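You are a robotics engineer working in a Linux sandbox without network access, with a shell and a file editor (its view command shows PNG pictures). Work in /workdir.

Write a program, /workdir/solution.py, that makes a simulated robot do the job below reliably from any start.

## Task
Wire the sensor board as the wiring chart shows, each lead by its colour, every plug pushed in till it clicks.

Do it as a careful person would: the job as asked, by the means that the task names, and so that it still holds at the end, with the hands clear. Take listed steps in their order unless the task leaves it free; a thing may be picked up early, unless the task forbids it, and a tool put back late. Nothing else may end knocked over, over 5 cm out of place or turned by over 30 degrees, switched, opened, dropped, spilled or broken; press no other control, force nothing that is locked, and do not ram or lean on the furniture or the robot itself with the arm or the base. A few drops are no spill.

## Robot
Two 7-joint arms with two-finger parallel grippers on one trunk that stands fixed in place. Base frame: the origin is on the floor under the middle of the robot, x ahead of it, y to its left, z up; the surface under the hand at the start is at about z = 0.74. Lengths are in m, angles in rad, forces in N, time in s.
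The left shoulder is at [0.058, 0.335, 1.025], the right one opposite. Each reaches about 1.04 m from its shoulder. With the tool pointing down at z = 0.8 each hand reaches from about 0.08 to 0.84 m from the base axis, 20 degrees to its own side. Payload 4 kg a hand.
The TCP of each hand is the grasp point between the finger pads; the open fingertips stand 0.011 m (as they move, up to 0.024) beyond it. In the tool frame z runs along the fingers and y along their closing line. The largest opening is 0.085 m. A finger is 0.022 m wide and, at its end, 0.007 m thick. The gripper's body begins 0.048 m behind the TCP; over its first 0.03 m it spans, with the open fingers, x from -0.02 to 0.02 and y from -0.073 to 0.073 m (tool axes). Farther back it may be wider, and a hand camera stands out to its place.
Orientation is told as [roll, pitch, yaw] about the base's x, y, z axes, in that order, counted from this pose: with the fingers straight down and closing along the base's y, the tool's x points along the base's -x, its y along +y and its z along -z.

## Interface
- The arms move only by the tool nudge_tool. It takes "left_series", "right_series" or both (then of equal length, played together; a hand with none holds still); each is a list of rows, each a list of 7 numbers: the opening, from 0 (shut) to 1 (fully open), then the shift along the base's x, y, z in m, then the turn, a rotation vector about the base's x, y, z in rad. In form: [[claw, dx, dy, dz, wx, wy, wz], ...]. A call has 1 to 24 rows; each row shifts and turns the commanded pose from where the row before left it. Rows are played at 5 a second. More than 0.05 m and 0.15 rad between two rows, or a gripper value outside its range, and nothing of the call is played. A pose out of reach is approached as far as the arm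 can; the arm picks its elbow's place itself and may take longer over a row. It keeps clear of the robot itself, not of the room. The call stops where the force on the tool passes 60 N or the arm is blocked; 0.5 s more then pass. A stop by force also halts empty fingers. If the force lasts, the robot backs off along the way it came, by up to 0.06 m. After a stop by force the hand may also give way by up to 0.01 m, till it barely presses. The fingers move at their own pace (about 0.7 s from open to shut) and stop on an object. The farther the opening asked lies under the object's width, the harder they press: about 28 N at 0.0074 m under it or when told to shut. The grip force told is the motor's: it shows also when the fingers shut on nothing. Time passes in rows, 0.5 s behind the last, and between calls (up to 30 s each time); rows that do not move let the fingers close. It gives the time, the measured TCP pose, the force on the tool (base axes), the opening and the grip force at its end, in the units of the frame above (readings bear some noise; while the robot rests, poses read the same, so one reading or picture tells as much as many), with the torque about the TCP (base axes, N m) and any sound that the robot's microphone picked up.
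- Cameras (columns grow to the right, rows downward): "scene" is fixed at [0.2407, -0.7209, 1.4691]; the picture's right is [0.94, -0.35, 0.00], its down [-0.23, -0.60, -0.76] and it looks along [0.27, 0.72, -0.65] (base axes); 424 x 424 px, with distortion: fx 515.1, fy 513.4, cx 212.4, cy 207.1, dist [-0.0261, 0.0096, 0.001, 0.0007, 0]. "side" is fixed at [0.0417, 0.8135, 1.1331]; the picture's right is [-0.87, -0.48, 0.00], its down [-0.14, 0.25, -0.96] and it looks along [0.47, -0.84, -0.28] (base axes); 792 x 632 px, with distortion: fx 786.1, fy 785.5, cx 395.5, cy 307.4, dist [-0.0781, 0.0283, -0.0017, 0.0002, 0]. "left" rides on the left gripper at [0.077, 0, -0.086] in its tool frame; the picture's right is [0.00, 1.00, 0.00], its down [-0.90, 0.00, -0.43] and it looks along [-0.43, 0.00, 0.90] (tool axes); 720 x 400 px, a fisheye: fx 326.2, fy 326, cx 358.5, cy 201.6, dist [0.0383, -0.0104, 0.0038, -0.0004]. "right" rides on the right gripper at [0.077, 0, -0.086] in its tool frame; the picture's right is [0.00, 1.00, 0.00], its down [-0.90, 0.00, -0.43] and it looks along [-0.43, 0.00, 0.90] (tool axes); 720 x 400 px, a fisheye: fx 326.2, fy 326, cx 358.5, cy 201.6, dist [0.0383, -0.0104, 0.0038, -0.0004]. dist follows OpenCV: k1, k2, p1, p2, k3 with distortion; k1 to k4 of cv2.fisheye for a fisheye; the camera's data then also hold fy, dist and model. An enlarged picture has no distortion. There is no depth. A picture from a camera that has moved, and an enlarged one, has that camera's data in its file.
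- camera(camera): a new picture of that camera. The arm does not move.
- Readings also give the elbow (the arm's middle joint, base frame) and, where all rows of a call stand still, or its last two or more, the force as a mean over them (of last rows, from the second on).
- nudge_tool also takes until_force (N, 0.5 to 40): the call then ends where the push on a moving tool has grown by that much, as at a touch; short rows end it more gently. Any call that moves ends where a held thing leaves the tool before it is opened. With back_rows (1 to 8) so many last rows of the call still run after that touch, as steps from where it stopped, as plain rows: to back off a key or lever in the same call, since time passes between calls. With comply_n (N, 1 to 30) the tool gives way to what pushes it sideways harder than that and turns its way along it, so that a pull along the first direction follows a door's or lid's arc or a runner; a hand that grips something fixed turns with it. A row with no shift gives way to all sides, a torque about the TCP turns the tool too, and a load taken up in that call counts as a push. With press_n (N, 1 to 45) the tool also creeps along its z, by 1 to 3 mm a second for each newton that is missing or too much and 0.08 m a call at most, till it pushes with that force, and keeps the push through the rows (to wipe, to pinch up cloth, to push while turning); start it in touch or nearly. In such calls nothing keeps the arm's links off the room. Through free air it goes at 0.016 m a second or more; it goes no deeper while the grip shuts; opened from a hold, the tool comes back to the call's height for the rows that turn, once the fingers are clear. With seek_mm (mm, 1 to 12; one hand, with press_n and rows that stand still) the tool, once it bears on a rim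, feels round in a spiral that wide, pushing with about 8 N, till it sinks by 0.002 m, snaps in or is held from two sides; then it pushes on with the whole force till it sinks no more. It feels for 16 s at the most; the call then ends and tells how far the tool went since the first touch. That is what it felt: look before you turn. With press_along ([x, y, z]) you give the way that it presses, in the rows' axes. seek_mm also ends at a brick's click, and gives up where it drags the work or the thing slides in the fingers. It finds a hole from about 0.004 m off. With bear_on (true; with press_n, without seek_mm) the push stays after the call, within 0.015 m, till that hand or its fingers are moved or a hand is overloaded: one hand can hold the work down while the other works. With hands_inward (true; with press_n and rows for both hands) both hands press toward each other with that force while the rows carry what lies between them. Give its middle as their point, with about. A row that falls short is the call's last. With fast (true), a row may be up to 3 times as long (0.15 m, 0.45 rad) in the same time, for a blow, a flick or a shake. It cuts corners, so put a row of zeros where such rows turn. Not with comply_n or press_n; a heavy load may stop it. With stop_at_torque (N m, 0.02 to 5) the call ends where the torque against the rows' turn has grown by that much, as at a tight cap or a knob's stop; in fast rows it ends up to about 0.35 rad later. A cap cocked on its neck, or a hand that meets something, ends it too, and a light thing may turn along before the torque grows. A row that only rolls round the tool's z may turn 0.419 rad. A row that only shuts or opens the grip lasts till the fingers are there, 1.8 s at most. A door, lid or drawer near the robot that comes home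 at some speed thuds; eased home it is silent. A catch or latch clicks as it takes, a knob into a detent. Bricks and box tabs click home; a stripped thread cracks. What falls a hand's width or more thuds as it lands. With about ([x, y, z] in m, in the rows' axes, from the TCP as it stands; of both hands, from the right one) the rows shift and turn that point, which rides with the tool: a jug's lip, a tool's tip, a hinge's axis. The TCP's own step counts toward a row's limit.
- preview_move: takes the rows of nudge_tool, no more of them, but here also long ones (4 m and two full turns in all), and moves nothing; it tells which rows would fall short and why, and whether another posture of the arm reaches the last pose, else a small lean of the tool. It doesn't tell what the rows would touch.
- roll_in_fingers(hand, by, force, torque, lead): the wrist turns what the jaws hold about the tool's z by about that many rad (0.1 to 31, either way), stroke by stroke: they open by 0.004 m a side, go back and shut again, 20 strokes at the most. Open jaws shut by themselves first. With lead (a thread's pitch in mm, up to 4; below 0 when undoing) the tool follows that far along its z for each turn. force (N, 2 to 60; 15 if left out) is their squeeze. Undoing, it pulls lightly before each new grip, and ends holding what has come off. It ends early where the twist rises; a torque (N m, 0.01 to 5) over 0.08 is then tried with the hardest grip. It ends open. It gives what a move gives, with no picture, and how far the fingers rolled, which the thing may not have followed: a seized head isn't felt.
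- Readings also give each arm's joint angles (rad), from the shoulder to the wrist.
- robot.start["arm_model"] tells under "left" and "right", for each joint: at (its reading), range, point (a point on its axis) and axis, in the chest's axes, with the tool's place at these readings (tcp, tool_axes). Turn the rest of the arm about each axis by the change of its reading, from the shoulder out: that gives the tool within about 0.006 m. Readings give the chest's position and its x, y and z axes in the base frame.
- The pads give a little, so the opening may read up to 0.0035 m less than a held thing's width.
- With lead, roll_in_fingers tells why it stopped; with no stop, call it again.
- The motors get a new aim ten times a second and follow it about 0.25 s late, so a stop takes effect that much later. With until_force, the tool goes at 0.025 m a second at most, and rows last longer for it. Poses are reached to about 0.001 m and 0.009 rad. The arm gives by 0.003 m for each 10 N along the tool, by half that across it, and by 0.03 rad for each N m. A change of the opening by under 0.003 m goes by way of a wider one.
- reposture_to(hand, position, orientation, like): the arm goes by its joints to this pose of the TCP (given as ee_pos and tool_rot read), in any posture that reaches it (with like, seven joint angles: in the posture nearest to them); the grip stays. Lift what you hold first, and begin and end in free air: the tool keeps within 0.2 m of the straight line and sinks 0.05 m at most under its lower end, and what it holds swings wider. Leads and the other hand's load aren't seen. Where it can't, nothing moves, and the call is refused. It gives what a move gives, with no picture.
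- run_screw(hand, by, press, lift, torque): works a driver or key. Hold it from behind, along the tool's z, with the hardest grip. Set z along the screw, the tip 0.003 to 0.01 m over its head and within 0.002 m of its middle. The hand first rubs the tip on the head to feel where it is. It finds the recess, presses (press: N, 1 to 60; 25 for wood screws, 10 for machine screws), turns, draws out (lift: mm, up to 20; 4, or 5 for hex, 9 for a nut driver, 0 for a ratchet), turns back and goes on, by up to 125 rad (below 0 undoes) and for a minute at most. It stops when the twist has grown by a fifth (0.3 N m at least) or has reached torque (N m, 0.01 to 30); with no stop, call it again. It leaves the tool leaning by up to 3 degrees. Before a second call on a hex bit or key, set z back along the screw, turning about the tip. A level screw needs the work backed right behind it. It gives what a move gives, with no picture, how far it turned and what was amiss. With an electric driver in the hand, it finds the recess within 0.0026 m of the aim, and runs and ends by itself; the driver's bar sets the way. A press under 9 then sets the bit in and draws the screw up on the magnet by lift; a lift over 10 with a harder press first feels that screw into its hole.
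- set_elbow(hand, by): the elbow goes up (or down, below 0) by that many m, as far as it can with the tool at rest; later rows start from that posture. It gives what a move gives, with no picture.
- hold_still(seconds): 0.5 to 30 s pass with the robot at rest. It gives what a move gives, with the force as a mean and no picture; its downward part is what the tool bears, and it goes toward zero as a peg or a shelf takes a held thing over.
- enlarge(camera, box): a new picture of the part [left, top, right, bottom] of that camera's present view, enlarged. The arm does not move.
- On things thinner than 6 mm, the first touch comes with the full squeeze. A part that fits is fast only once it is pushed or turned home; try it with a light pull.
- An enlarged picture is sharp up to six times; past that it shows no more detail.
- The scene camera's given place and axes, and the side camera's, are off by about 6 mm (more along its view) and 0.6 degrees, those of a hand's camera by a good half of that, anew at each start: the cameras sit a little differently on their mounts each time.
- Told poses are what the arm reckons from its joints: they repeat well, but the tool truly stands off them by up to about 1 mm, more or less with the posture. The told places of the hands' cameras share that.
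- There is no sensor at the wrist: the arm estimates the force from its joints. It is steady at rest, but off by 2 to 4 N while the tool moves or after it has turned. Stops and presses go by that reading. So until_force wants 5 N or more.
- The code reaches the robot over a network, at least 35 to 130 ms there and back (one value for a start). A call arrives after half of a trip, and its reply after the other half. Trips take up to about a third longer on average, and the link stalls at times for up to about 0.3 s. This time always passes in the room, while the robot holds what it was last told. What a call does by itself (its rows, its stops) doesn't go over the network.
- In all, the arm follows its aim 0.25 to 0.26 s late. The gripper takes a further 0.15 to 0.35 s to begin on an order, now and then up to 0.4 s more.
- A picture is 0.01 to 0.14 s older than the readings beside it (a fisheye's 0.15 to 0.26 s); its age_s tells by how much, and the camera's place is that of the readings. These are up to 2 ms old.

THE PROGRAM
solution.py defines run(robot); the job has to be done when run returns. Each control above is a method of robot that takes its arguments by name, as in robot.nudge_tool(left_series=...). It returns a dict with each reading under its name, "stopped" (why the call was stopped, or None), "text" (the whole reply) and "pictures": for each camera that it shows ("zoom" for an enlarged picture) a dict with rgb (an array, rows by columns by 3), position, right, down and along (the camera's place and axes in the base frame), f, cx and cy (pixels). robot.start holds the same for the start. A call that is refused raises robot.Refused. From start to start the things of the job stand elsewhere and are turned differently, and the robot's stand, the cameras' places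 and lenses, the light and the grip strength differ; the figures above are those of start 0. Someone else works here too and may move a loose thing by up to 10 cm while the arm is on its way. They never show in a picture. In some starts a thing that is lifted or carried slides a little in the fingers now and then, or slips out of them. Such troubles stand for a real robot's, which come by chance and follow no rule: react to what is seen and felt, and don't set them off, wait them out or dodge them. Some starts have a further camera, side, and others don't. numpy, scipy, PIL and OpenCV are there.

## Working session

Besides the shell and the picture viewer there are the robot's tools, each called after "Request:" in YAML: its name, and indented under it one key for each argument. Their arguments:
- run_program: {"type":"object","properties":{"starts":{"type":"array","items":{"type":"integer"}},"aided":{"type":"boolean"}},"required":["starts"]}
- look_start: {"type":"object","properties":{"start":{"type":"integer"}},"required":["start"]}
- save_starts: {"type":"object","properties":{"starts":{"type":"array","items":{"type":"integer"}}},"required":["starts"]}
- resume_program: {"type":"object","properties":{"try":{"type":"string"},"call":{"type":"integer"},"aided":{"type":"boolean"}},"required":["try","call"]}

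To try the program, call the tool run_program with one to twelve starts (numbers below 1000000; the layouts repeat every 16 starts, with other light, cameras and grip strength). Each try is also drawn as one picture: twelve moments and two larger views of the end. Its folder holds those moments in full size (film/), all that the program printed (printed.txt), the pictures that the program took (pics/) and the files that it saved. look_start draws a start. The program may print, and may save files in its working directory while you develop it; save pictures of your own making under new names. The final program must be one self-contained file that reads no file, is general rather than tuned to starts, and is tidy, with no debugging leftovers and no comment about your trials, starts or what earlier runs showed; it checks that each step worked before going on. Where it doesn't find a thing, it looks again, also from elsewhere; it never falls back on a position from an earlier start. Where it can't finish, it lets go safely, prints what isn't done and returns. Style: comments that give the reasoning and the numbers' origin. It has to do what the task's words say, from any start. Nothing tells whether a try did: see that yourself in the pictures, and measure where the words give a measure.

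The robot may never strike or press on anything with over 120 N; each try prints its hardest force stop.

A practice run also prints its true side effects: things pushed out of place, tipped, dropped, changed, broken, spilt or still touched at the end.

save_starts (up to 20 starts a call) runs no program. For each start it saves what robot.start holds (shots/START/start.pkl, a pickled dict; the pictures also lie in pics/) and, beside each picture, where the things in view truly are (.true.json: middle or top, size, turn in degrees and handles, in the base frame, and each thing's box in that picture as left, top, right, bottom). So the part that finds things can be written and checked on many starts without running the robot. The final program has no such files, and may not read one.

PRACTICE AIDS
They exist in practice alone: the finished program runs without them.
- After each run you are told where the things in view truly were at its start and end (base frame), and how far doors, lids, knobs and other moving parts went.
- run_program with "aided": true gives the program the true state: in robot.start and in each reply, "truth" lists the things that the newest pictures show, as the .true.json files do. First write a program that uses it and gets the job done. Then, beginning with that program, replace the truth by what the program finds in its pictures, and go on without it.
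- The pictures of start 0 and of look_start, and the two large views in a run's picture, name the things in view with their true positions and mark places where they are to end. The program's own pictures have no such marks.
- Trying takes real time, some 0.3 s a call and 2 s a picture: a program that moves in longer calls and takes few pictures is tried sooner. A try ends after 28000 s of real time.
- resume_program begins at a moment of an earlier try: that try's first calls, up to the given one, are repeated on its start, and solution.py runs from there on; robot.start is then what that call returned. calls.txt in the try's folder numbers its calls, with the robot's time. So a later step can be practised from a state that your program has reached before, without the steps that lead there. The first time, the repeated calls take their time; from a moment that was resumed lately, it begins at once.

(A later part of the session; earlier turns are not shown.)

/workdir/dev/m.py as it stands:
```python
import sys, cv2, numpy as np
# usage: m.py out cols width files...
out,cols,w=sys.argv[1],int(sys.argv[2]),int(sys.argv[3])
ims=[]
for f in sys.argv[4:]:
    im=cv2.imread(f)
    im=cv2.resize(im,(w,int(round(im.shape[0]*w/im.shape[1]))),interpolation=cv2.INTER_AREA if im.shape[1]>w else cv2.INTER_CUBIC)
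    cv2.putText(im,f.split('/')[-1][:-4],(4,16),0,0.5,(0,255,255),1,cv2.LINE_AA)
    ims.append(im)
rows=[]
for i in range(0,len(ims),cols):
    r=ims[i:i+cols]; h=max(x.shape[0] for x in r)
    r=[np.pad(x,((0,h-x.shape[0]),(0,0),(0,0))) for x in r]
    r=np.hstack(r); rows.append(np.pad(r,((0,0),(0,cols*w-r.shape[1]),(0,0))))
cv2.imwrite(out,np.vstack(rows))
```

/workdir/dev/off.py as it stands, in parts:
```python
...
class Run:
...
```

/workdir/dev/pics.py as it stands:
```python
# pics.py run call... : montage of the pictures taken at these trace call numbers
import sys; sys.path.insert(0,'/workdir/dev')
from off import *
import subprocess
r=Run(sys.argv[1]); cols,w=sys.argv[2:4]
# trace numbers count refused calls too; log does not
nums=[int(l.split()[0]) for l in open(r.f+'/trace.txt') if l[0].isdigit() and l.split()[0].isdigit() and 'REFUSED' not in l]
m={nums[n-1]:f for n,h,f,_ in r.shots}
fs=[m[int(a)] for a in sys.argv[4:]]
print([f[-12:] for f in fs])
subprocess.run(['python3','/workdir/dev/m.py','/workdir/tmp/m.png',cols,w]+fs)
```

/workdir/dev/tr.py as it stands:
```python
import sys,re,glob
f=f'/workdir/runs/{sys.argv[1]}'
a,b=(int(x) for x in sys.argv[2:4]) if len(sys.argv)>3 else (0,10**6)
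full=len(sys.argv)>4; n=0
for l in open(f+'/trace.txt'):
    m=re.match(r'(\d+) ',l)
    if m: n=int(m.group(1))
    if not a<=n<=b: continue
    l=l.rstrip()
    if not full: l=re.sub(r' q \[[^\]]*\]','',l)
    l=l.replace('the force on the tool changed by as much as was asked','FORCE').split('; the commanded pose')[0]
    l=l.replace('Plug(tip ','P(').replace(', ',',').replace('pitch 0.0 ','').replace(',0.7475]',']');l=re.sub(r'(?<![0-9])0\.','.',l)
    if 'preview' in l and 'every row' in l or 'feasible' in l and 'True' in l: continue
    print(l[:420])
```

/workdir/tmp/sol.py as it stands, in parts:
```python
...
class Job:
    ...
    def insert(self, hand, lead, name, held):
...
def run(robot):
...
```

Request:
run_program:
  starts: [15,37,46,49,50,51,52,54]

```text
start 15: the program ran to its end; ended at 942 s after 477 calls; force stops 0; side effects: none; picture: runs/018_start15/film.png
truly, at the start (base frame, m): yellow lead middle [0.513, 0.122, 0.743]; yellow plug middle [0.46, -0.04, 0.747], turned 169.0 degrees; yellow plug middle [0.502, -0.048, 0.747], turned 169.0 degrees; purple lead middle [0.404, -0.343, 0.743]; purple plug middle [0.373, -0.175, 0.747], turned -177.0 degrees; purple plug middle [0.415, -0.172, 0.747], turned -177.0 degrees; blue lead middle [0.671, 0.147, 0.789]; blue plug middle [0.578, 0.04, 0.747], turned -30.0 degrees; blue plug middle [0.613, 0.02, 0.747], turned -30.0 degrees; green lead middle [0.363, 0.184, 0.743]; green plug middle [0.345, 0.014, 0.747], turned -179.0 degrees; green plug middle [0.387, 0.015, 0.747], turned -179.0 degrees; orange lead middle [0.611, -0.289, 0.743]; orange plug middle [0.585, -0.12, 0.747], turned -178.0 degrees; orange plug middle [0.627, -0.119, 0.747], turned -179.0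 degrees
truly, at the end (base frame, m): yellow lead middle [0.54, 0.073, 0.768]; yellow plug middle [0.643, -0.083, 0.789], turned -96.0 degrees; yellow plug middle [0.643, 0.275, 0.79], turned -86.0 degrees; purple lead middle [0.493, -0.012, 0.756]; purple plug middle [0.643, 0.12, 0.789], turned 55.0 degrees; purple plug middle [0.643, -0.151, 0.79], turned -67.0 degrees; blue lead middle [0.562, -0.063, 0.769]; blue plug middle [0.642, -0.288, 0.79], turned 87.0 degrees; blue plug middle [0.642, -0.014, 0.789], turned 88.0 degrees; green lead middle [0.486, -0.298, 0.762]; green plug middle [0.643, -0.385, 0.789], turned 123.0 degrees; green plug middle [0.644, -0.185, 0.79], turned -96.0 degrees; orange lead middle [0.564, -0.335, 0.767]; orange plug middle [0.643, -0.48, 0.79], turned -178.0 degrees; orange plug middle [0.643, -0.117, 0.79], turned 79.0 degrees
4d [47caught] 4~429 4~437 [81slip] 4p [109NB] 1d 1~98 1p 3~73 5d [214W] [225R] 5~73 5p [269P] [283slip] 3d [313R] [322R] 3~188 3p [374MB] [388R] 6d [415P] [424R] 6~115 6p All leads are plugged in.
real s 1444

start 37: the program ran to its end; ended at 2822 s after 1252 calls; force stops 0; side effects: none; picture: runs/018_start37/film.png
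truly, at the start (base frame, m): yellow lead middle [0.459, 0.175, 0.747]; yellow plug middle [0.5, 0.013, 0.747], turned -158.0 degrees; yellow plug middle [0.539, 0.029, 0.747], turned -158.0 degrees; purple lead middle [0.414, -0.296, 0.743]; purple plug middle [0.443, -0.127, 0.747], turned 163.0 degrees; purple plug middle [0.483, -0.139, 0.747], turned 162.0 degrees; blue lead middle [0.576, 0.261, 0.744]; blue plug middle [0.621, 0.098, 0.747], turned -160.0 degrees; blue plug middle [0.66, 0.112, 0.747], turned -157.0 degrees; green lead middle [0.489, 0.283, 0.744]; green plug middle [0.417, 0.129, 0.747], turned 162.0 degrees; green plug middle [0.458, 0.115, 0.747], turned 162.0 degrees; orange lead middle [0.647, -0.287, 0.743]; orange plug middle [0.608, -0.121, 0.747], turned -174.0 degrees; orange plug middle [0.65, -0.117, 0.747], turned -175.0 degrees
truly, at the end (base frame, m): yellow lead middle [0.655, 0.188, 0.757]; yellow plug middle [0.693, 0.375, 0.79], turned 86.0 degrees; yellow plug middle [0.693, 0.017, 0.791], turned 85.0 degrees; purple lead middle [0.541, 0.107, 0.762]; purple plug middle [0.693, 0.22, 0.79], turned 77.0 degrees; purple plug middle [0.692, -0.05, 0.79], turned 79.0 degrees; blue lead middle [0.552, -0.046, 0.772]; blue plug middle [0.693, -0.189, 0.79], turned -93.0 degrees; blue plug middle [0.692, 0.085, 0.789], turned -126.0 degrees; green lead middle [0.452, -0.374, 0.746]; green plug middle [0.341, -0.426, 0.518], turned -96.0 degrees; green plug middle [0.693, -0.285, 0.79], turned -87.0 degrees; orange lead middle [0.562, -0.196, 0.759]; orange plug middle [0.693, -0.017, 0.79], turned 86.0 degrees; orange plug middle [0.693, -0.379, 0.79], turned 76.0 degrees
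4d [44P] [53R] 4~107 4~40 4p 1p 1d 5d [171R] [180R] 5~241 5p 3d [244R] [253R] 3~117 3p [298P] 6p [330D] [344W] 6~312 [371R] [380R] 6~259 6~272 [431caught] 6~241 6~239 [464W] [478W] 6~265 6~230 6~230 6~208 [564caught] 6~256 [582caught] 6~256 6~275 6~287 [635caught] 6~247 [653caught] 6~249 6~267 [685D] 6~326 [712R] [724D] 6~436 [751R] [760R] [772D] [786D] [800W] 6~252 [831D] [841R] 6~233 [868R] [877R] 6~221 6~277 [923D] 6~266 [951R] [961R] [974W] [991caught] 6~243 6~251 [1029caught] 6~445 lead 6: has come out of port 6.
[1060slip] 6d 6~251 6~252 6~243 6~257 6~285 6~258 6~421 [1215caught] 6~256 [1230D] 6~267 Not done: port 6.
real s 4286

start 46: the program ran to its end; ended at 1515 s after 788 calls; force stops 0; side effects: none; picture: runs/018_start46/film.png
truly, at the start (base frame, m): yellow lead middle [0.39, 0.115, 0.744]; yellow plug middle [0.39, -0.055, 0.747], turned 8.0 degrees; yellow plug middle [0.432, -0.051, 0.748], turned 8.0 degrees; purple lead middle [0.299, -0.303, 0.742]; purple plug middle [0.374, -0.15, 0.747], turned -34.0 degrees; purple plug middle [0.409, -0.173, 0.747], turned -34.0 degrees; blue lead middle [0.557, 0.211, 0.743]; blue plug middle [0.538, 0.05, 0.747], turned -15.0 degrees; blue plug middle [0.579, 0.039, 0.747], turned -14.0 degrees; green lead middle [0.352, 0.239, 0.743]; green plug middle [0.319, 0.072, 0.747], turned 176.0 degrees; green plug middle [0.361, 0.069, 0.748], turned -166.0 degrees; orange lead middle [0.576, -0.381, 0.743]; orange plug middle [0.541, -0.214, 0.747], turned -175.0 degrees; orange plug middle [0.583, -0.211, 0.747], turned -176.0 degrees
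truly, at the end (base frame, m): yellow lead middle [0.531, 0.122, 0.779]; yellow plug middle [0.593, -0.032, 0.791], turned -59.0 degrees; yellow plug middle [0.592, 0.322, 0.79], turned -83.0 degrees; purple lead middle [0.44, 0.03, 0.766]; purple plug middle [0.593, 0.17, 0.791], turned -98.0 degrees; purple plug middle [0.594, -0.101, 0.79], turned 93.0 degrees; blue lead middle [0.528, -0.014, 0.789]; blue plug middle [0.593, -0.238, 0.789], turned 126.0 degrees; blue plug middle [0.592, 0.035, 0.789], turned 94.0 degrees; green lead middle [0.444, -0.262, 0.77]; green plug middle [0.593, -0.335, 0.789], turned -83.0 degrees; green plug middle [0.594, -0.135, 0.79], turned 90.0 degrees; orange lead middle [0.458, -0.25, 0.757]; orange plug middle [0.593, -0.067, 0.79], turned -51.0 degrees; orange plug middle [0.593, -0.429, 0.789], turned 77.0 degrees
4p 4~100 4~103 4d 1d [122W] 1~91 1p 3p [196slip] [206R] [215R] 3~344 3d 6d [292SQ] lead 3: has come out of the device for port 3.
[317P] [347NC] [363P] 6~17 [389R] [398P] [411W] [422R] 6~70 3d [470D] [482D] [494D] [510caught] 6~363 [528caught] 6~447 5d [558R] 5~77 5p [603P] [618caught] 6~258 6~240 lead 3: has come out of the device for port 3.
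3~76 3d 6~350 6p [745NH] [769home 6d] All leads are plugged in.
real s 2626

start 49: the program ran to its end; ended at 776 s after 387 calls; force stops 0; side effects: none; picture: runs/018_start49/film.png
truly, at the start (base frame, m): yellow lead middle [0.577, 0.103, 0.743]; yellow plug middle [0.507, -0.053, 0.747], turned 163.0 degrees; yellow plug middle [0.547, -0.065, 0.747], turned 162.0 degrees; purple lead middle [0.558, -0.441, 0.745]; purple plug middle [0.456, -0.3, 0.748], turned -144.0 degrees; purple plug middle [0.496, -0.286, 0.748], turned 2.0 degrees; blue lead middle [0.701, 0.127, 0.781]; blue plug middle [0.607, 0.008, 0.747], turned -30.0 degrees; blue plug middle [0.643, -0.013, 0.747], turned -31.0 degrees; green lead middle [0.38, 0.162, 0.741]; green plug middle [0.416, -0.006, 0.747], turned -160.0 degrees; green plug middle [0.455, 0.008, 0.747], turned -160.0 degrees; orange lead middle [0.559, -0.355, 0.744]; orange plug middle [0.615, -0.192, 0.747], turned -29.0 degrees; orange plug middle [0.653, -0.216, 0.747], turned -17.0 degrees
truly, at the end (base frame, m): yellow lead middle [0.608, 0.13, 0.767]; yellow plug middle [0.693, 0.275, 0.789], turned -134.0 degrees; yellow plug middle [0.693, -0.083, 0.789], turned 113.0 degrees; purple lead middle [0.542, -0.012, 0.758]; purple plug middle [0.693, 0.12, 0.789], turned 84.0 degrees; purple plug middle [0.693, -0.151, 0.789], turned 80.0 degrees; blue lead middle [0.594, -0.151, 0.77]; blue plug middle [0.693, -0.29, 0.79], turned 90.0 degrees; blue plug middle [0.693, -0.015, 0.788], turned 133.0 degrees; green lead middle [0.545, -0.242, 0.763]; green plug middle [0.693, -0.384, 0.79], turned -94.0 degrees; green plug middle [0.693, -0.185, 0.79], turned -95.0 degrees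; orange lead middle [0.558, -0.303, 0.757]; orange plug middle [0.693, -0.117, 0.789], turned 31.0 degrees; orange plug middle [0.693, -0.48, 0.79], turned -85.0 degrees
4d 4p 1p [86D] 1~87 [113P] 1~136 1d 3~76 3d 3p 6d [230R] 6~74 6p [274R] [283R] [292R] 5~216 5d 5p [369home 1p] All leads are plugged in.
real s 1222

start 50: the program ran to its end; ended at 660 s after 333 calls; force stops 0; side effects: none; picture: runs/018_start50/film.png
truly, at the start (base frame, m): yellow lead middle [0.524, 0.252, 0.743]; yellow plug middle [0.494, 0.082, 0.747], turned -6.0 degrees; yellow plug middle [0.534, 0.085, 0.747], turned -180.0 degrees; purple lead middle [0.498, -0.311, 0.744]; purple plug middle [0.457, -0.153, 0.747], turned -7.0 degrees; purple plug middle [0.526, -0.133, 0.748], turned -172.0 degrees; blue lead middle [0.616, 0.271, 0.743]; blue plug middle [0.582, 0.109, 0.747], turned -12.0 degrees; blue plug middle [0.623, 0.096, 0.747], turned 2.0 degrees; green lead middle [0.4, 0.348, 0.743]; green plug middle [0.445, 0.183, 0.747], turned -157.0 degrees; green plug middle [0.484, 0.2, 0.747], turned -157.0 degrees; orange lead middle [0.546, -0.201, 0.743]; orange plug middle [0.583, -0.035, 0.747], turned 161.0 degrees; orange plug middle [0.622, -0.048, 0.747], turned 144.0 degrees
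truly, at the end (base frame, m): yellow lead middle [0.556, 0.195, 0.761]; yellow plug middle [0.693, 0.017, 0.79], turned -102.0 degrees; yellow plug middle [0.693, 0.375, 0.79], turned -87.0 degrees; purple lead middle [0.542, 0.076, 0.761]; purple plug middle [0.693, 0.22, 0.79], turned -74.0 degrees; purple plug middle [0.693, -0.051, 0.79], turned -93.0 degrees; blue lead middle [0.543, -0.052, 0.757]; blue plug middle [0.693, -0.19, 0.79], turned -132.0 degrees; blue plug middle [0.693, 0.085, 0.79], turned -136.0 degrees; green lead middle [0.537, -0.193, 0.76]; green plug middle [0.694, -0.285, 0.79], turned -92.0 degrees; green plug middle [0.693, -0.085, 0.791], turned 87.0 degrees; orange lead middle [0.559, -0.206, 0.758]; orange plug middle [0.693, -0.017, 0.79], turned -79.0 degrees; orange plug middle [0.694, -0.38, 0.79], turned -105.0 degrees
4d 4p 1p 1d 3p 3~69 3d 5d [168R] [177P] 5~260 [203R] [212R] 5~68 5p [260D] 6~117 6d 6p All leads are plugged in.
real s 1099

start 51: the program ran to its end; ended at 859 s after 430 calls; force stops 0; side effects: none; picture: runs/018_start51/film.png
truly, at the start (base frame, m): yellow lead middle [0.376, 0.188, 0.747]; yellow plug middle [0.409, 0.023, 0.747], turned -159.0 degrees; yellow plug middle [0.449, 0.038, 0.747], turned -159.0 degrees; purple lead middle [0.371, -0.318, 0.744]; purple plug middle [0.353, -0.147, 0.747], turned 0.0 degrees; purple plug middle [0.394, -0.151, 0.747], turned -179.0 degrees; blue lead middle [0.432, 0.287, 0.745]; blue plug middle [0.517, 0.14, 0.747], turned -138.0 degrees; blue plug middle [0.556, 0.167, 0.747], turned -146.0 degrees; green lead middle [0.42, 0.327, 0.743]; green plug middle [0.316, 0.192, 0.747], turned 151.0 degrees; green plug middle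 [0.351, 0.171, 0.747], turned 153.0 degrees; orange lead middle [0.467, -0.225, 0.744]; orange plug middle [0.532, -0.071, 0.747], turned 159.0 degrees; orange plug middle [0.571, -0.087, 0.747], turned 150.0 degrees; wiring chart middle [0.795, -0.019, 0.903], turned -90.0 degrees
truly, at the end (base frame, m): yellow lead middle [0.493, 0.137, 0.763]; yellow plug middle [0.593, 0.017, 0.79], turned -95.0 degrees; yellow plug middle [0.593, 0.374, 0.79], turned -82.0 degrees; purple lead middle [0.472, 0.019, 0.767]; purple plug middle [0.593, 0.22, 0.79], turned 77.0 degrees; purple plug middle [0.593, -0.051, 0.79], turned 91.0 degrees; blue lead middle [0.445, -0.05, 0.754]; blue plug middle [0.593, -0.19, 0.789], turned 156.0 degrees; blue plug middle [0.593, 0.085, 0.789], turned -131.0 degrees; green lead middle [0.495, -0.094, 0.774]; green plug middle [0.592, -0.084, 0.79], turned 85.0 degrees; green plug middle [0.594, -0.285, 0.79], turned 91.0 degrees; orange lead middle [0.524, -0.227, 0.765]; orange plug middle [0.593, -0.018, 0.79], turned 92.0 degrees; orange plug middle [0.593, -0.379, 0.79], turned -91.0 degrees
4p 4~139 4d 1p [96R] [108D] 1~119 1d 3p [171R] 3~82 3d 5d 5~184 5p 6p [288R] [297R] [309D] [324D] [335R] [350caught] 6~192 6~17 6d [412home 5d] All leads are plugged in.
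real s 1413

start 52: the program ran to its end; ended at 649 s after 328 calls; force stops 0; side effects: none; picture: runs/018_start52/film.png
truly, at the start (base frame, m): yellow lead middle [0.468, 0.256, 0.743]; yellow plug middle [0.405, 0.089, 0.747], turned 162.0 degrees; yellow plug middle [0.449, 0.096, 0.747], turned 165.0 degrees; purple lead middle [0.405, -0.241, 0.743]; purple plug middle [0.346, -0.08, 0.747], turned -167.0 degrees; purple plug middle [0.387, -0.071, 0.747], turned -168.0 degrees; blue lead middle [0.533, 0.373, 0.744]; blue plug middle [0.535, 0.215, 0.748], turned 15.0 degrees; blue plug middle [0.564, 0.197, 0.747], turned 3.0 degrees; green lead middle [0.368, 0.33, 0.743]; green plug middle [0.314, 0.169, 0.747], turned 168.0 degrees; green plug middle [0.355, 0.16, 0.747], turned 168.0 degrees; orange lead middle [0.536, -0.203, 0.743]; orange plug middle [0.518, -0.033, 0.747], turned 179.0 degrees; orange plug middle [0.56, -0.034, 0.747], turned 178.0 degrees
truly, at the end (base frame, m): yellow lead middle [0.49, 0.246, 0.764]; yellow plug middle [0.593, 0.067, 0.789], turned -4.0 degrees; yellow plug middle [0.593, 0.425, 0.789], turned -80.0 degrees; purple lead middle [0.528, 0.07, 0.776]; purple plug middle [0.593, 0.27, 0.79], turned 47.0 degrees; purple plug middle [0.593, -0.001, 0.789], turned 97.0 degrees; blue lead middle [0.472, -0.039, 0.767]; blue plug middle [0.593, -0.14, 0.79], turned 94.0 degrees; blue plug middle [0.593, 0.135, 0.789], turned -97.0 degrees; green lead middle [0.507, -0.077, 0.768]; green plug middle [0.593, -0.235, 0.789], turned -139.0 degrees; green plug middle [0.593, -0.035, 0.789], turned 95.0 degrees; orange lead middle [0.46, -0.149, 0.76]; orange plug middle [0.593,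 0.033, 0.79], turned 37.0 degrees; orange plug middle [0.593, -0.33, 0.79], turned -85.0 degrees
4d 4p 1d 1~109 1p 3~132 [137P] 3~193 3p [189MB] 3d 5d 5p 6d 6p [310home 1p] All leads are plugged in.
real s 1076

start 54: the program ran to its end; ended at 579 s after 305 calls; force stops 0; side effects: none; picture: runs/018_start54/film.png
truly, at the start (base frame, m): yellow lead middle [0.389, 0.197, 0.743]; yellow plug middle [0.417, 0.029, 0.747], turned -164.0 degrees; yellow plug middle [0.458, 0.041, 0.747], turned -164.0 degrees; purple lead middle [0.429, -0.225, 0.743]; purple plug middle [0.351, -0.073, 0.747], turned -160.0 degrees; purple plug middle [0.391, -0.059, 0.747], turned -161.0 degrees; blue lead middle [0.552, 0.292, 0.743]; blue plug middle [0.518, 0.133, 0.747], turned -21.0 degrees; blue plug middle [0.557, 0.118, 0.747], turned -20.0 degrees; green lead middle [0.256, 0.315, 0.721]; green plug middle [0.302, 0.154, 0.747], turned -152.0 degrees; green plug middle [0.339, 0.175, 0.747], turned -151.0 degrees; orange lead middle [0.559, -0.226, 0.743]; orange plug middle [0.513, -0.065, 0.747], turned -168.0 degrees; orange plug middle [0.554, -0.056, 0.747], turned -168.0 degrees; wiring chart middle [0.835, 0.045, 0.903], turned -87.0 degrees
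truly, at the end (base frame, m): yellow lead middle [0.456, 0.195, 0.761]; yellow plug middle [0.593, 0.017, 0.79], turned -98.0 degrees; yellow plug middle [0.593, 0.375, 0.789], turned -110.0 degrees; purple lead middle [0.443, 0.08, 0.76]; purple plug middle [0.593, 0.22, 0.789], turned 79.0 degrees; purple plug middle [0.593, -0.051, 0.79], turned -64.0 degrees; blue lead middle [0.444, -0.027, 0.76]; blue plug middle [0.593, -0.19, 0.789], turned -110.0 degrees; blue plug middle [0.593, 0.085, 0.79], turned 92.0 degrees; green lead middle [0.443, -0.187, 0.765]; green plug middle [0.593, -0.285, 0.79], turned -84.0 degrees; green plug middle [0.593, -0.085, 0.789], turned -86.0 degrees; orange lead middle [0.511, -0.219, 0.76]; orange plug middle [0.593, -0.017, 0.79], turned 81.0 degrees; orange plug middle [0.593, -0.38, 0.79], turned 79.0 degrees
4d 4p 1p 1d [100R] 3d lead 1: has come out of port 1.
1p [154P] 3~87 3p 5d 5p 6d 6p [286home 1d] All leads are plugged in.
real s 859
```

```bash
cd /workdir; python3 dev/tr.py 018_start37 280 470 | grep -v "^[0-9]* nudge\|^[0-9]* prev\|recover\|squeeze" | cut -c1-150
```

```text
285 enlarge l
   > fit_held_plug  = P([.6497,.0163,.8025] yaw -0 pitch -4.1 sc 1.00)
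   > sockets [(1.3,.4,.92)]
PRINT lead 3: clicked into port 3.
291 camera l
293 camera r
   > table 6: 311/-76/-138 378/95/-156
## plug_in [right,lead 6,P([.3004,.0794] yaw -156 sc .84),the device for port 6]
298 enlarge r
   > fit_lying_plug  = None
PRINT Setback: no plug of lead 6 is plainly there.
302 camera r
304 camera l
   > table 6: 311/-76/-138
## plug_in [left,lead 6,P([.3732,-.0999] yaw -138 sc .89),port 6]
308 enlarge l
   > fit_lying_plug  = P([.3721,-.0965] yaw -140 sc 1.00)
   > clutter 2 ooo
315 enlarge l
   > fit_held_plug  = P([.65,-.0846,.804] yaw -0 pitch 1.5 sc .87)
   > sockets [(1.2,.7,.92)]
PRINT lead 6: clicked into port 6.
321 camera l
323 camera r
   > table
## shift [lead 6,None]
327 enlarge l
   > clutter 1 ooo
PRINT Setback: the fingers met something on their way down.
334 camera l
336 camera r
   > table
## shift [lead 6,None]
340 enlarge l
   > clutter 2 oo
PRINT Setback: the fingers shut to .0 mm on lead 6.
348 camera l
350 camera r
   > table
## shift [lead 6,None]
354 enlarge r
   > clutter 3 (1.5)(1.3)(1.7)(1.9)oo(2.1)o(2.3)o(2.2)oo(2.1)
## lay_down [right,lead 6,H([.426,-.012] yaw 152 s .312),[.4223,-.2284,.7422]]
PRINT lead 6: shifted by a hold 312 mm from its tip.
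365 camera r
367 camera l
   > table
## shift [lead 6,None]
371 enlarge l
   > clutter 4
PRINT Setback: lead 6 has no room for the fingers there.
374 camera l
376 camera r
   > table
## shift [lead 6,None]
380 enlarge l
   > clutter 5
PRINT Setback: lead 6 has no room for the fingers there.
383 camera l
385 camera r
   > table
## shift [lead 6,None]
390 enlarge r
   > clutter 6 ooooooooooooo
## lay_down [right,lead 6,H([.38,.018] yaw 163 s .259),[.4076,-.2094,.7422]]
PRINT lead 6: shifted by a hold 259 mm from its tip.
401 camera r
403 camera l
   > table
## shift [lead 6,None]
408 enlarge r
   > clutter 7 ooooooooooooo
## lay_down [right,lead 6,H([.397,.021] yaw 162 s .272),[.2376,.0353,.7422]]
PRINT lead 6: shifted by a hold 272 mm from its tip.
419 camera r
421 camera l
   > table
## shift [lead 6,None]
425 enlarge l
   > clutter 8 oooooooooooo
## lay_down [left,lead 6,H([.365,-.181] yaw -147 s .241),[.1392,-.1245,.7422]]
PRINT lead 6: is caught,and is laid down early.
PRINT lead 6: shifted by a hold 241 mm from its tip.
437 camera l
439 camera r
   > table
## shift [lead 6,None]
443 enlarge l
   > clutter 9 oooooooooooooo
## lay_down [left,lead 6,H([.363,-.18] yaw -138 s .239),[.1313,-.2328,.7422]]
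PRINT lead 6: shifted by a hold 239 mm from its tip.
454 camera l
456 camera r
   > table
## shift [lead 6,None]
460 enlarge l
   > clutter 10 (1.3)(1.2)(1.3)o
PRINT Setback: the fingers shut to .0 mm on lead 6.
468 camera l
470 camera r
   > table
## shift [lead 6,None]
```

```bash
cd /workdir && python3 dev/pics.py 018_start37 3 620 165 293 298 323 367 403 421 456 497 2>&1 | tail -1 || true; python3 dev/tr.py 018_start37 | grep "camera\|table" | head -60 | tr '\n' ';' | sed 's/camera/c/g; s/   > table/ T/g' | cut -c1-2500
```

```text
KeyError: 497
   > c_offset  = [[.0002,-.0008,-.0046],.8683];   > c_offset  = [[.007,-.0009,-.0058],.8529];7 c r;18 c r;20 c l; T 1: 50/117/-66 89/103/-72 | 3: 213/18/-66 175/35/-66 | 4: 102/-127/96 60/-122/96 | 5: 229/-144/72 269/-132/72 | 6: 250/119/-108;38 c r;40 c l; T 1: 49/117/-66 88/103/-72 | 3: 212/18/-66 174/35/-66 | 4: 96/-209/90 | 5: 269/-133/72 228/-144/72 | 6: 250/119/-108;47 c r;49 c l; T 1: 49/117/-66 88/103/-72 | 3: 214/19/-66 175/36/-66 | 4: 96/-209/90 | 5: 229/-144/72 269/-133/72 | 6: 250/119/-108;56 c r;58 c l; T 1: 49/116/-66 89/102/-72 | 3: 213/19/-66 174/35/-66 | 4: 96/-210/90 | 5: 269/-133/72 229/-145/72 | 6: 250/120/-108;73 c r;75 c l; T 1: 50/118/-66 89/103/-72 | 3: 213/19/-66 174/35/-66 | 4: 106/-219/66 | 5: 228/-144/72 269/-133/72 | 6: 251/120/-108;90 c r;92 c l; T 1: 50/117/-66 90/102/-72 | 3: 213/19/-66 174/35/-66 | 4: 148/-198/66 | 5: 269/-132/72 228/-143/72 | 6: 250/119/-108;108 c r;110 c l; T 1: 50/117/-66 89/103/-72 | 3: 213/19/-66 174/34/-66 | 5: 269/-133/72 229/-143/72 | 6: 250/120/-108;128 c l;130 c r; T 1: 98/88/-54 | 3: 213/19/-66 174/36/-66 | 5: 269/-132/72 230/-143/72 | 6: 251/119/-108;146 c r;148 c l; T 3: 218/-89/-30 | 5: 269/-133/72 228/-142/72 | 6: 335/100/-120 278/-39/-138;165 c l;167 c r; T 3: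 214/-93/-30 | 5: 202/-118/-42 | 6: 336/98/-120;174 c l;176 c r; T 3: 216/-91/-30 178/-87/-30 | 5: 203/-118/-42 | 6: 338/95/-120;183 c r;185 c l; T 3: 213/-93/-30 | 5: 201/-118/-36 | 6: 335/98/-120;200 c l;202 c r; T 3: 164/97/-102 299/7/-126 | 5: 254/131/-114 | 6: 296/-56/-138 373/89/-132;219 c l;221 c r; T 3: 241/-22/-144 158/62/-150 | 6: 297/-58/-138 375/93/-144;238 c l;240 c r; T 3: 154/63/-132 | 6: 299/-58/-138 376/93/-144;247 c l;249 c r; T 3: 155/62/-132 | 6: 299/-58/-138 373/89/-132;256 c l;258 c r; T 3: 153/64/-132 | 6: 298/-57/-138 373/94/-138;273 c l;275 c r; T 3: 191/-21/-84 | 6: 310/-76/-138 381/96/-162;291 c l;293 c r; T 6: 311/-76/-138 378/95/-156;
```

```bash
cd /workdir && python3 dev/pics.py 018_start37 3 620 110 128 146 200 291 298 321 367 456
```

```text
['136_left.png', '187_left.png', '77_right.png', '236_left.png', '334_left.png', '341_zoom.png', '366_left.png', '414_left.png', '07_right.png']
```

View /workdir/tmp/m.png

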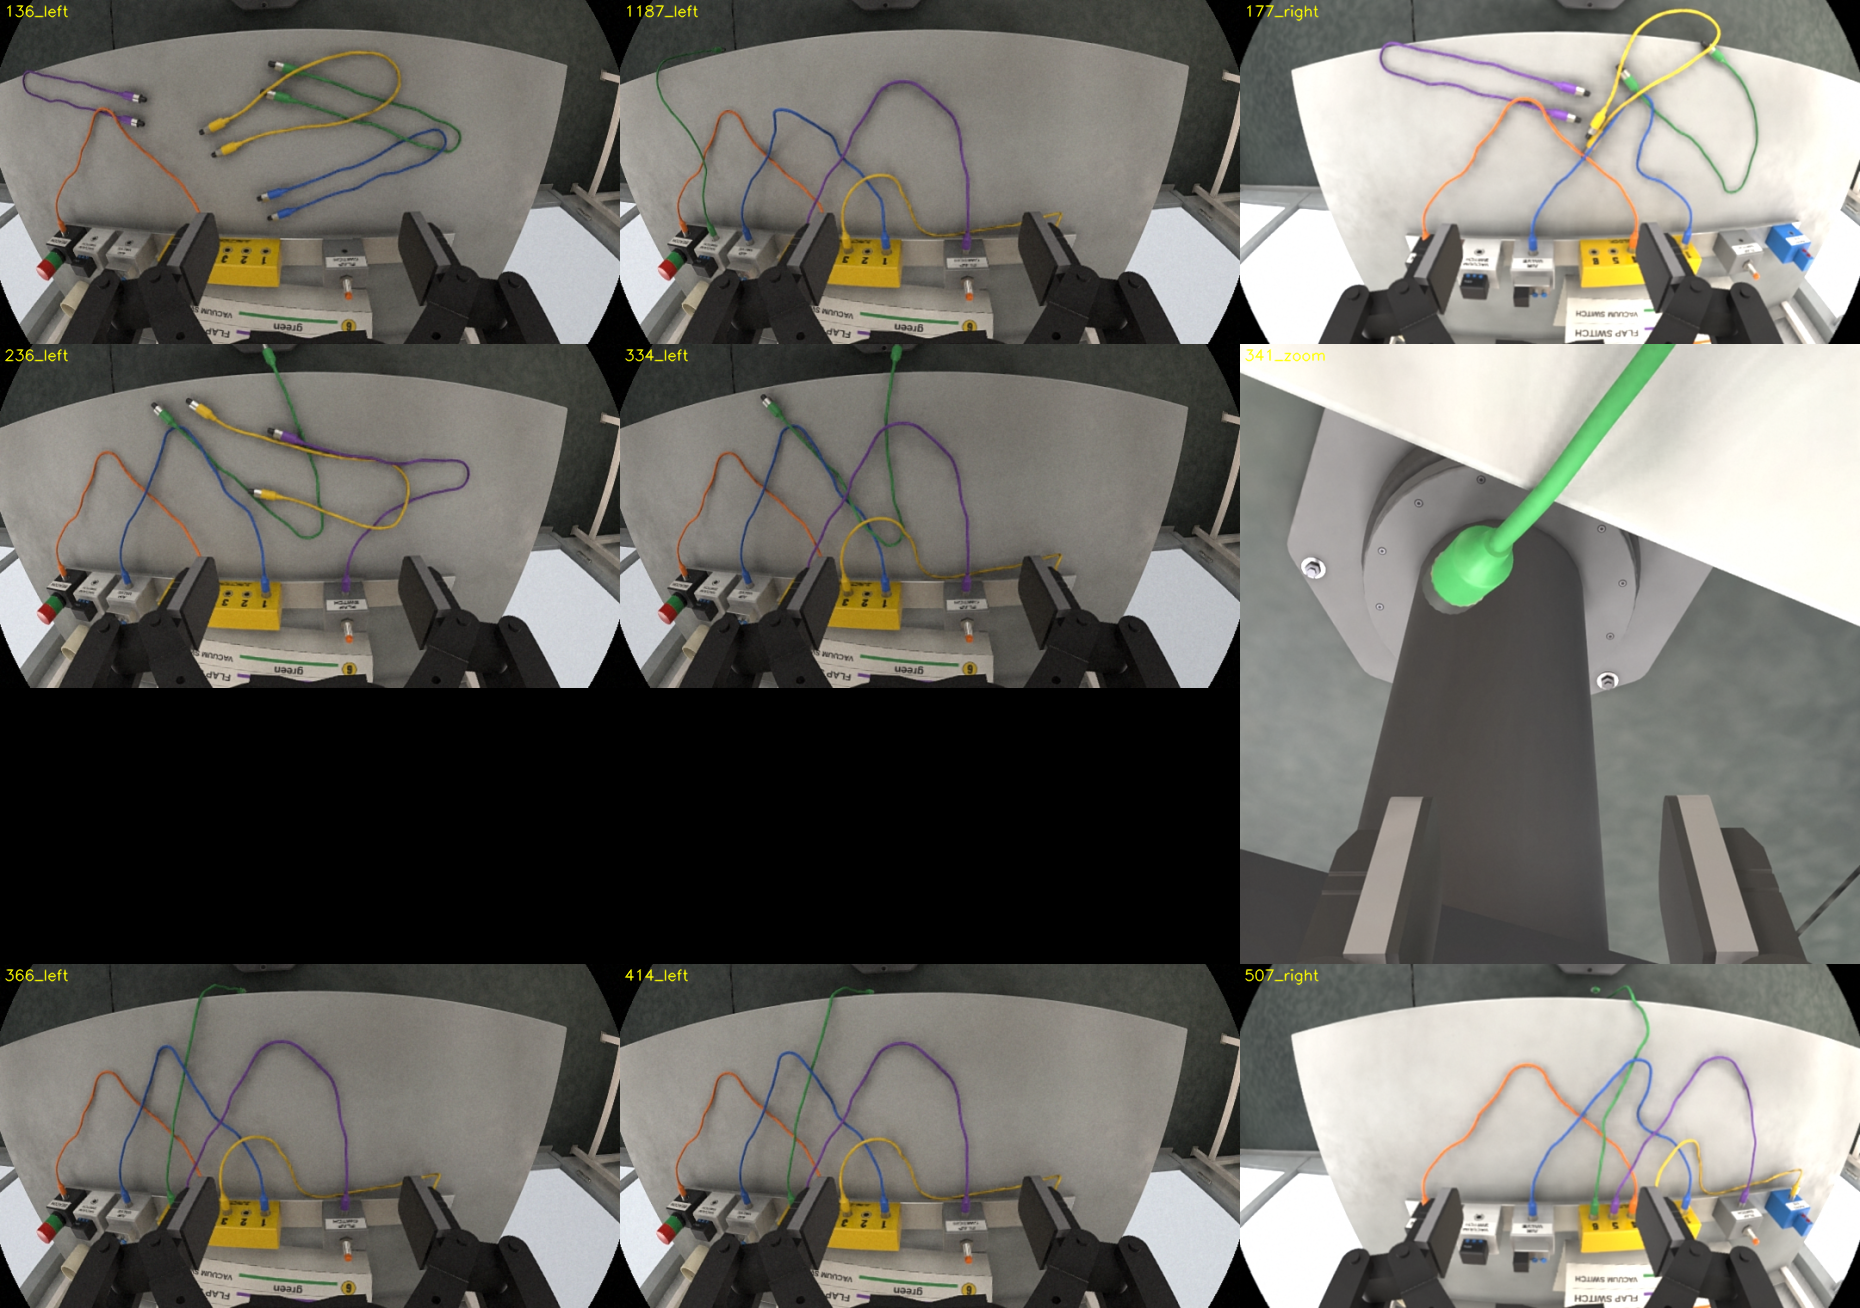

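```bash
cd /workdir && python3 dev/tr.py 018_start37 386 400 | cut -c1-170; python3 dev/tr.py 018_start37 426 433 | cut -c1-170;  python3 dev/tr.py 018_start37 560 565 | cut -c1-170; python3 dev/tr.py 018_start37 578 583 | cut -c1-170
```

```text
386 nudge l t818 [.3205,.5592,1.0997] [.0,-.0,.0] F [-1.5,1.9,.9] op .0853
388 nudge r t824 [.3803,.0246,.8179] [-.0,.0,3.06] F [-.7,.0,.1] op .0359
389 nudge r t825 [.3802,.0245,.8189] [-.0,.0,3.06] F [-.5,.4,-.9] op .0359
390 enlarge r
   > clutter 6 ooooooooooooo
391 nudge r t826 [.3802,.0245,.8189] [-.0,.0,3.06] F [-.6,.2,-.6] op .014
392 nudge r t828 [.3795,.0188,.7855] [.0,.0,2.84] F [.1,.6,.7] op .014
393 nudge r t829 [.3797,.0187,.7639] [.0,.0,2.84] F [.2,-1.1,1.2] op .014
## squeeze [right,lead 6,H([.38,.018] yaw 163 s .259),0]
394 nudge r t831 [.3799,.0189,.7637] [.0,.0,2.84] F [.0,.2,2.1] op .0029
## lay_down [right,lead 6,H([.38,.018] yaw 163 s .259),[.4076,-.2094,.7422]]
396 nudge r t849 [.5386,.0778,.7829] [-.0,.0,2.84] F [-.4,.3,-.7] op .0029
397 nudge r t851 [.5392,.0772,.7653] [-.0,.0,2.84] F [.2,.4,.7] op .0029
398 nudge r t852 [.5391,.0773,.7655] [-.0,.0,2.84] F [.5,.2,.8] op .0096
399 nudge r t854 [.5196,.0775,.8946] [-.0,.0,2.84] F [-.1,-.1,-.3] op .0096
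PRINT lead 6: shifted by a hold 259 mm from its tip.
400 nudge r t859 [.4652,-.1603,1.0651] [.0,-.0,.0] F [2.6,.7,-.5] op .0853
426 nudge l t928 [.3656,-.1832,.8189] [.0,.0,-2.53] F [.7,.1,-.7] op .0148
427 nudge l t929 [.3647,-.1803,.785] [-.0,.0,-2.56] F [.5,.6,-.3] op .0148
428 nudge l t930 [.3651,-.1809,.7645] [-.0,.0,-2.56] F [.4,.1,.0] op .0148
## squeeze [left,lead 6,H([.365,-.181] yaw -147 s .241),0]
429 nudge l t932 [.3652,-.1809,.7644] [-.0,.0,-2.56] F [.6,.2,.1] op .0031
## lay_down [left,lead 6,H([.365,-.181] yaw -147 s .241),[.1392,-.1245,.7422]]
431 nudge l t934 [.3706,-.1773,.768] [-.0,-.01,-2.57] F [-.3,1.8,2.9] op .0031 stopped in row 1 (left hand): FORCE
PRINT lead 6: is caught,and is laid down early.
432 nudge l t934 [.3658,-.1806,.7649] [-.01,.0,-2.57] F [-.4,.3,.4] op .0031
433 nudge l t935 [.3655,-.1811,.764] [-.0,-.0,-2.57] F [-1.1,-.5,2.3] op .0031
560 nudge l t1253 [.3655,-.1094,.7855] [-.0,-.01,-2.86] F [.0,.5,.2] op .014
561 nudge l t1255 [.3651,-.1105,.7641] [-.0,-.0,-2.86] F [.7,.0,1.9] op .0143
## squeeze [left,lead 6,H([.365,-.11] yaw -164 s .256),0]
562 nudge l t1256 [.3645,-.11,.764] [-.0,-.0,-2.86] F [-.5,.7,3.7] op .0029
## lay_down [left,lead 6,H([.365,-.11] yaw -164 s .256),[.21,.0617,.7422]]
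564 nudge l t1257 [.3648,-.1101,.7641] [-.0,-.01,-2.86] F [-1.9,1.1,.1] op .0029 stopped in row 1 (left hand): FORCE
PRINT lead 6: is caught,and is laid down early.
565 nudge l t1258 [.3649,-.1099,.7641] [.0,-.01,-2.86] F [-2.5,-.2,1.4] op .0029
578 nudge l t1283 [.3647,-.1078,.7852] [-.0,.0,-2.88] F [.3,-.1,-1.1] op .0143
579 nudge l t1284 [.3653,-.1072,.7642] [-.0,.0,-2.88] F [.6,-.4,2.2] op .0148
## squeeze [left,lead 6,H([.365,-.108] yaw -165 s .256),0]
580 nudge l t1286 [.3654,-.1072,.7642] [-.0,.0,-2.88] F [1.4,.3,2.0] op .0031
## lay_down [left,lead 6,H([.365,-.108] yaw -165 s .256),[.4886,-.2957,.7422]]
582 nudge l t1287 [.3672,-.1074,.7656] [-.0,-.0,-2.88] F [-2.2,-.9,1.0] op .0031 stopped in row 1 (left hand): FORCE
PRINT lead 6: is caught,and is laid down early.
583 nudge l t1288 [.3663,-.1065,.7645] [-.0,-.0,-2.88] F [-.9,.2,1.2] op .0031
```

```bash
cd /workdir && for r in 018_start15 018_start46 018_start49 018_start50 018_start52 018_start54; do echo $r; python3 dev/tr.py $r | grep -B4 "fit_lying_plug  = None" | grep "##\|enlarge" | cut -c1-110; done; grep -h "shows_home" runs/018_*/trace.txt | sort | uniq -c
```

```text
018_start15
## plug_in [right,lead 3,P([.4153,-.0693] yaw -96 sc .85),port 3]
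269 enlarge r
## plug_in [right,lead 6,P([.4273,.0046] yaw 0 sc .79),port 6]
415 enlarge r
018_start46
## plug_in [left,lead 3,P([.4761,-.0] yaw 126 sc .87),the device for port 3]
317 enlarge l
## plug_in [right,lead 3,P([.4852,.0416] yaw 138 sc .86),the device for port 3]
363 enlarge r
## plug_in [left,lead 3,P([.4585,-.0675] yaw 114 sc .77),the device for port 3]
398 enlarge l
## plug_in [right,lead 6,P([.4875,.1215] yaw 126 sc .76),port 6]
603 enlarge r
018_start49
## plug_in [right,lead 1,P([.573,.0027] yaw 114 sc .95),the device for port 1]
113 enlarge r
018_start50
## plug_in [right,lead 5,P([.5593,-.1322] yaw -24 sc .89),port 5]
177 enlarge r
018_start52
## plug_in [left,lead 3,P([.4333,.0496] yaw -90 sc .75),port 3]
137 enlarge l
018_start54
## plug_in [left,lead 3,P([.4276,.0524] yaw -66 sc .89),port 3]
154 enlarge l
      8    > shows_home  = False
    143    > shows_home  = True
```

```bash
cd /workdir && sed -i "s/sorted(glob.glob(\(.*\)))/sorted(glob.glob(\1),key=lambda f:int(os.path.basename(f).split('_')[0]))/" dev/off.py && grep -n "glob" dev/off.py | head; head -3 dev/off.py; cat > dev/pm.py <<'EOF'
# pm.py cols width run:call ... : montage across runs
import sys; sys.path.insert(0,'/workdir/dev')
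from off import *
import subprocess
fs=[]; R={}
for a in sys.argv[3:]:
    name,c=a.split(':')
    if name not in R:
        r=Run(name); nums=[int(l.split()[0]) for l in open(r.f+'/trace.txt') if l[0].isdigit() and l.split()[0].isdigit() and 'REFUSED' not in l]
        R[name]={nums[n-1]:f for n,h,f,_ in r.shots}
    fs+=[R[name][int(x)] for x in c.split(',')]
subprocess.run(['python3','/workdir/dev/m.py','/workdir/tmp/m.png',sys.argv[1],sys.argv[2]]+fs)
EOF
cat dev/off.py | head -30
```

```text
2:import sys, pickle, glob, numpy as np, cv2, json
13:        files=[x for x in sorted(glob.glob(s.f+'/pics/*.png'),key=lambda f:int(os.path.basename(f).split('_')[0])) if '/000_' not in x]
"""offline access to a run: views with corrected cameras"""
import sys, pickle, glob, numpy as np, cv2, json
sys.path[:0]=['/workdir/dev','/workdir/tmp']
"""offline access to a run: views with corrected cameras"""
import sys, pickle, glob, numpy as np, cv2, json
sys.path[:0]=['/workdir/dev','/workdir/tmp']
from lib import loadpic, rpy
import sol as S
class Run:
    def __init__(s,folder):
        s.f='/workdir/runs/'+folder.rstrip('/'); s.log=pickle.load(open(s.f+'/log.pkl','rb'))
        st=s.log[0][2]; s.grey={}; s.off={}
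        for h in S.HANDS:
            p=loadpic(f'{s.f}/pics/000_{h}.png'); s.grey[h]=S.table_grey(p)
            s.off[h],q=S.camera_offset(S.View(p,s.grey[h]),np.array(st[h+'_ee_pos']),rpy(st[h+'_tool_rot']),st[h+'_opening'])
        files=[x for x in sorted(glob.glob(s.f+'/pics/*.png'),key=lambda f:int(os.path.basename(f).split('_')[0])) if '/000_' not in x]
        pos={x:np.array(json.load(open(x[:-3]+'json'))['position']) for x in files}
        s.shots=[]; state=st; used=set()
        for n,(name,kw,rep) in enumerate(s.log):
            if 'left_ee_pos' in rep: state=rep
            if name in('camera','enlarge'):
                p=list(rep['pictures'].values())[0]; key=list(rep['pictures'])[0]
                c=[x for x in files if x not in used and x.endswith(key+'.png') and np.abs(pos[x]-p['position']).max()<2e-4]
                if c: used.add(c[0]); s.shots.append((n,kw['camera'],c[0],state))
    def pose(s,i):
        n,h,f,st=s.shots[i]; return np.array(st[h+'_ee_pos']),rpy(st[h+'_tool_rot'])
    def view(s,i):
        n,h,f,st=s.shots[i]
        return S.View(loadpic(f),s.grey[h],s.pose(i)[1]@s.off[h])
    def find(s,num):
        return [i for i,x in enumerate(s.shots) if x[2].split('/')[-1].startswith(f'{num:03d}_')][0]
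    def v(s,num): return s.view(s.find(num))
```

```bash
cd /workdir && sed -i 's/^import sys, pickle, glob, numpy as np, cv2, json/import sys, os, pickle, glob, numpy as np, cv2, json/' dev/off.py && python3 dev/pm.py 5 360 018_start15:269,415 018_start46:317,363,398,603 018_start49:113 018_start50:177 018_start52:137 018_start54:154
```

```text
(no output)
```

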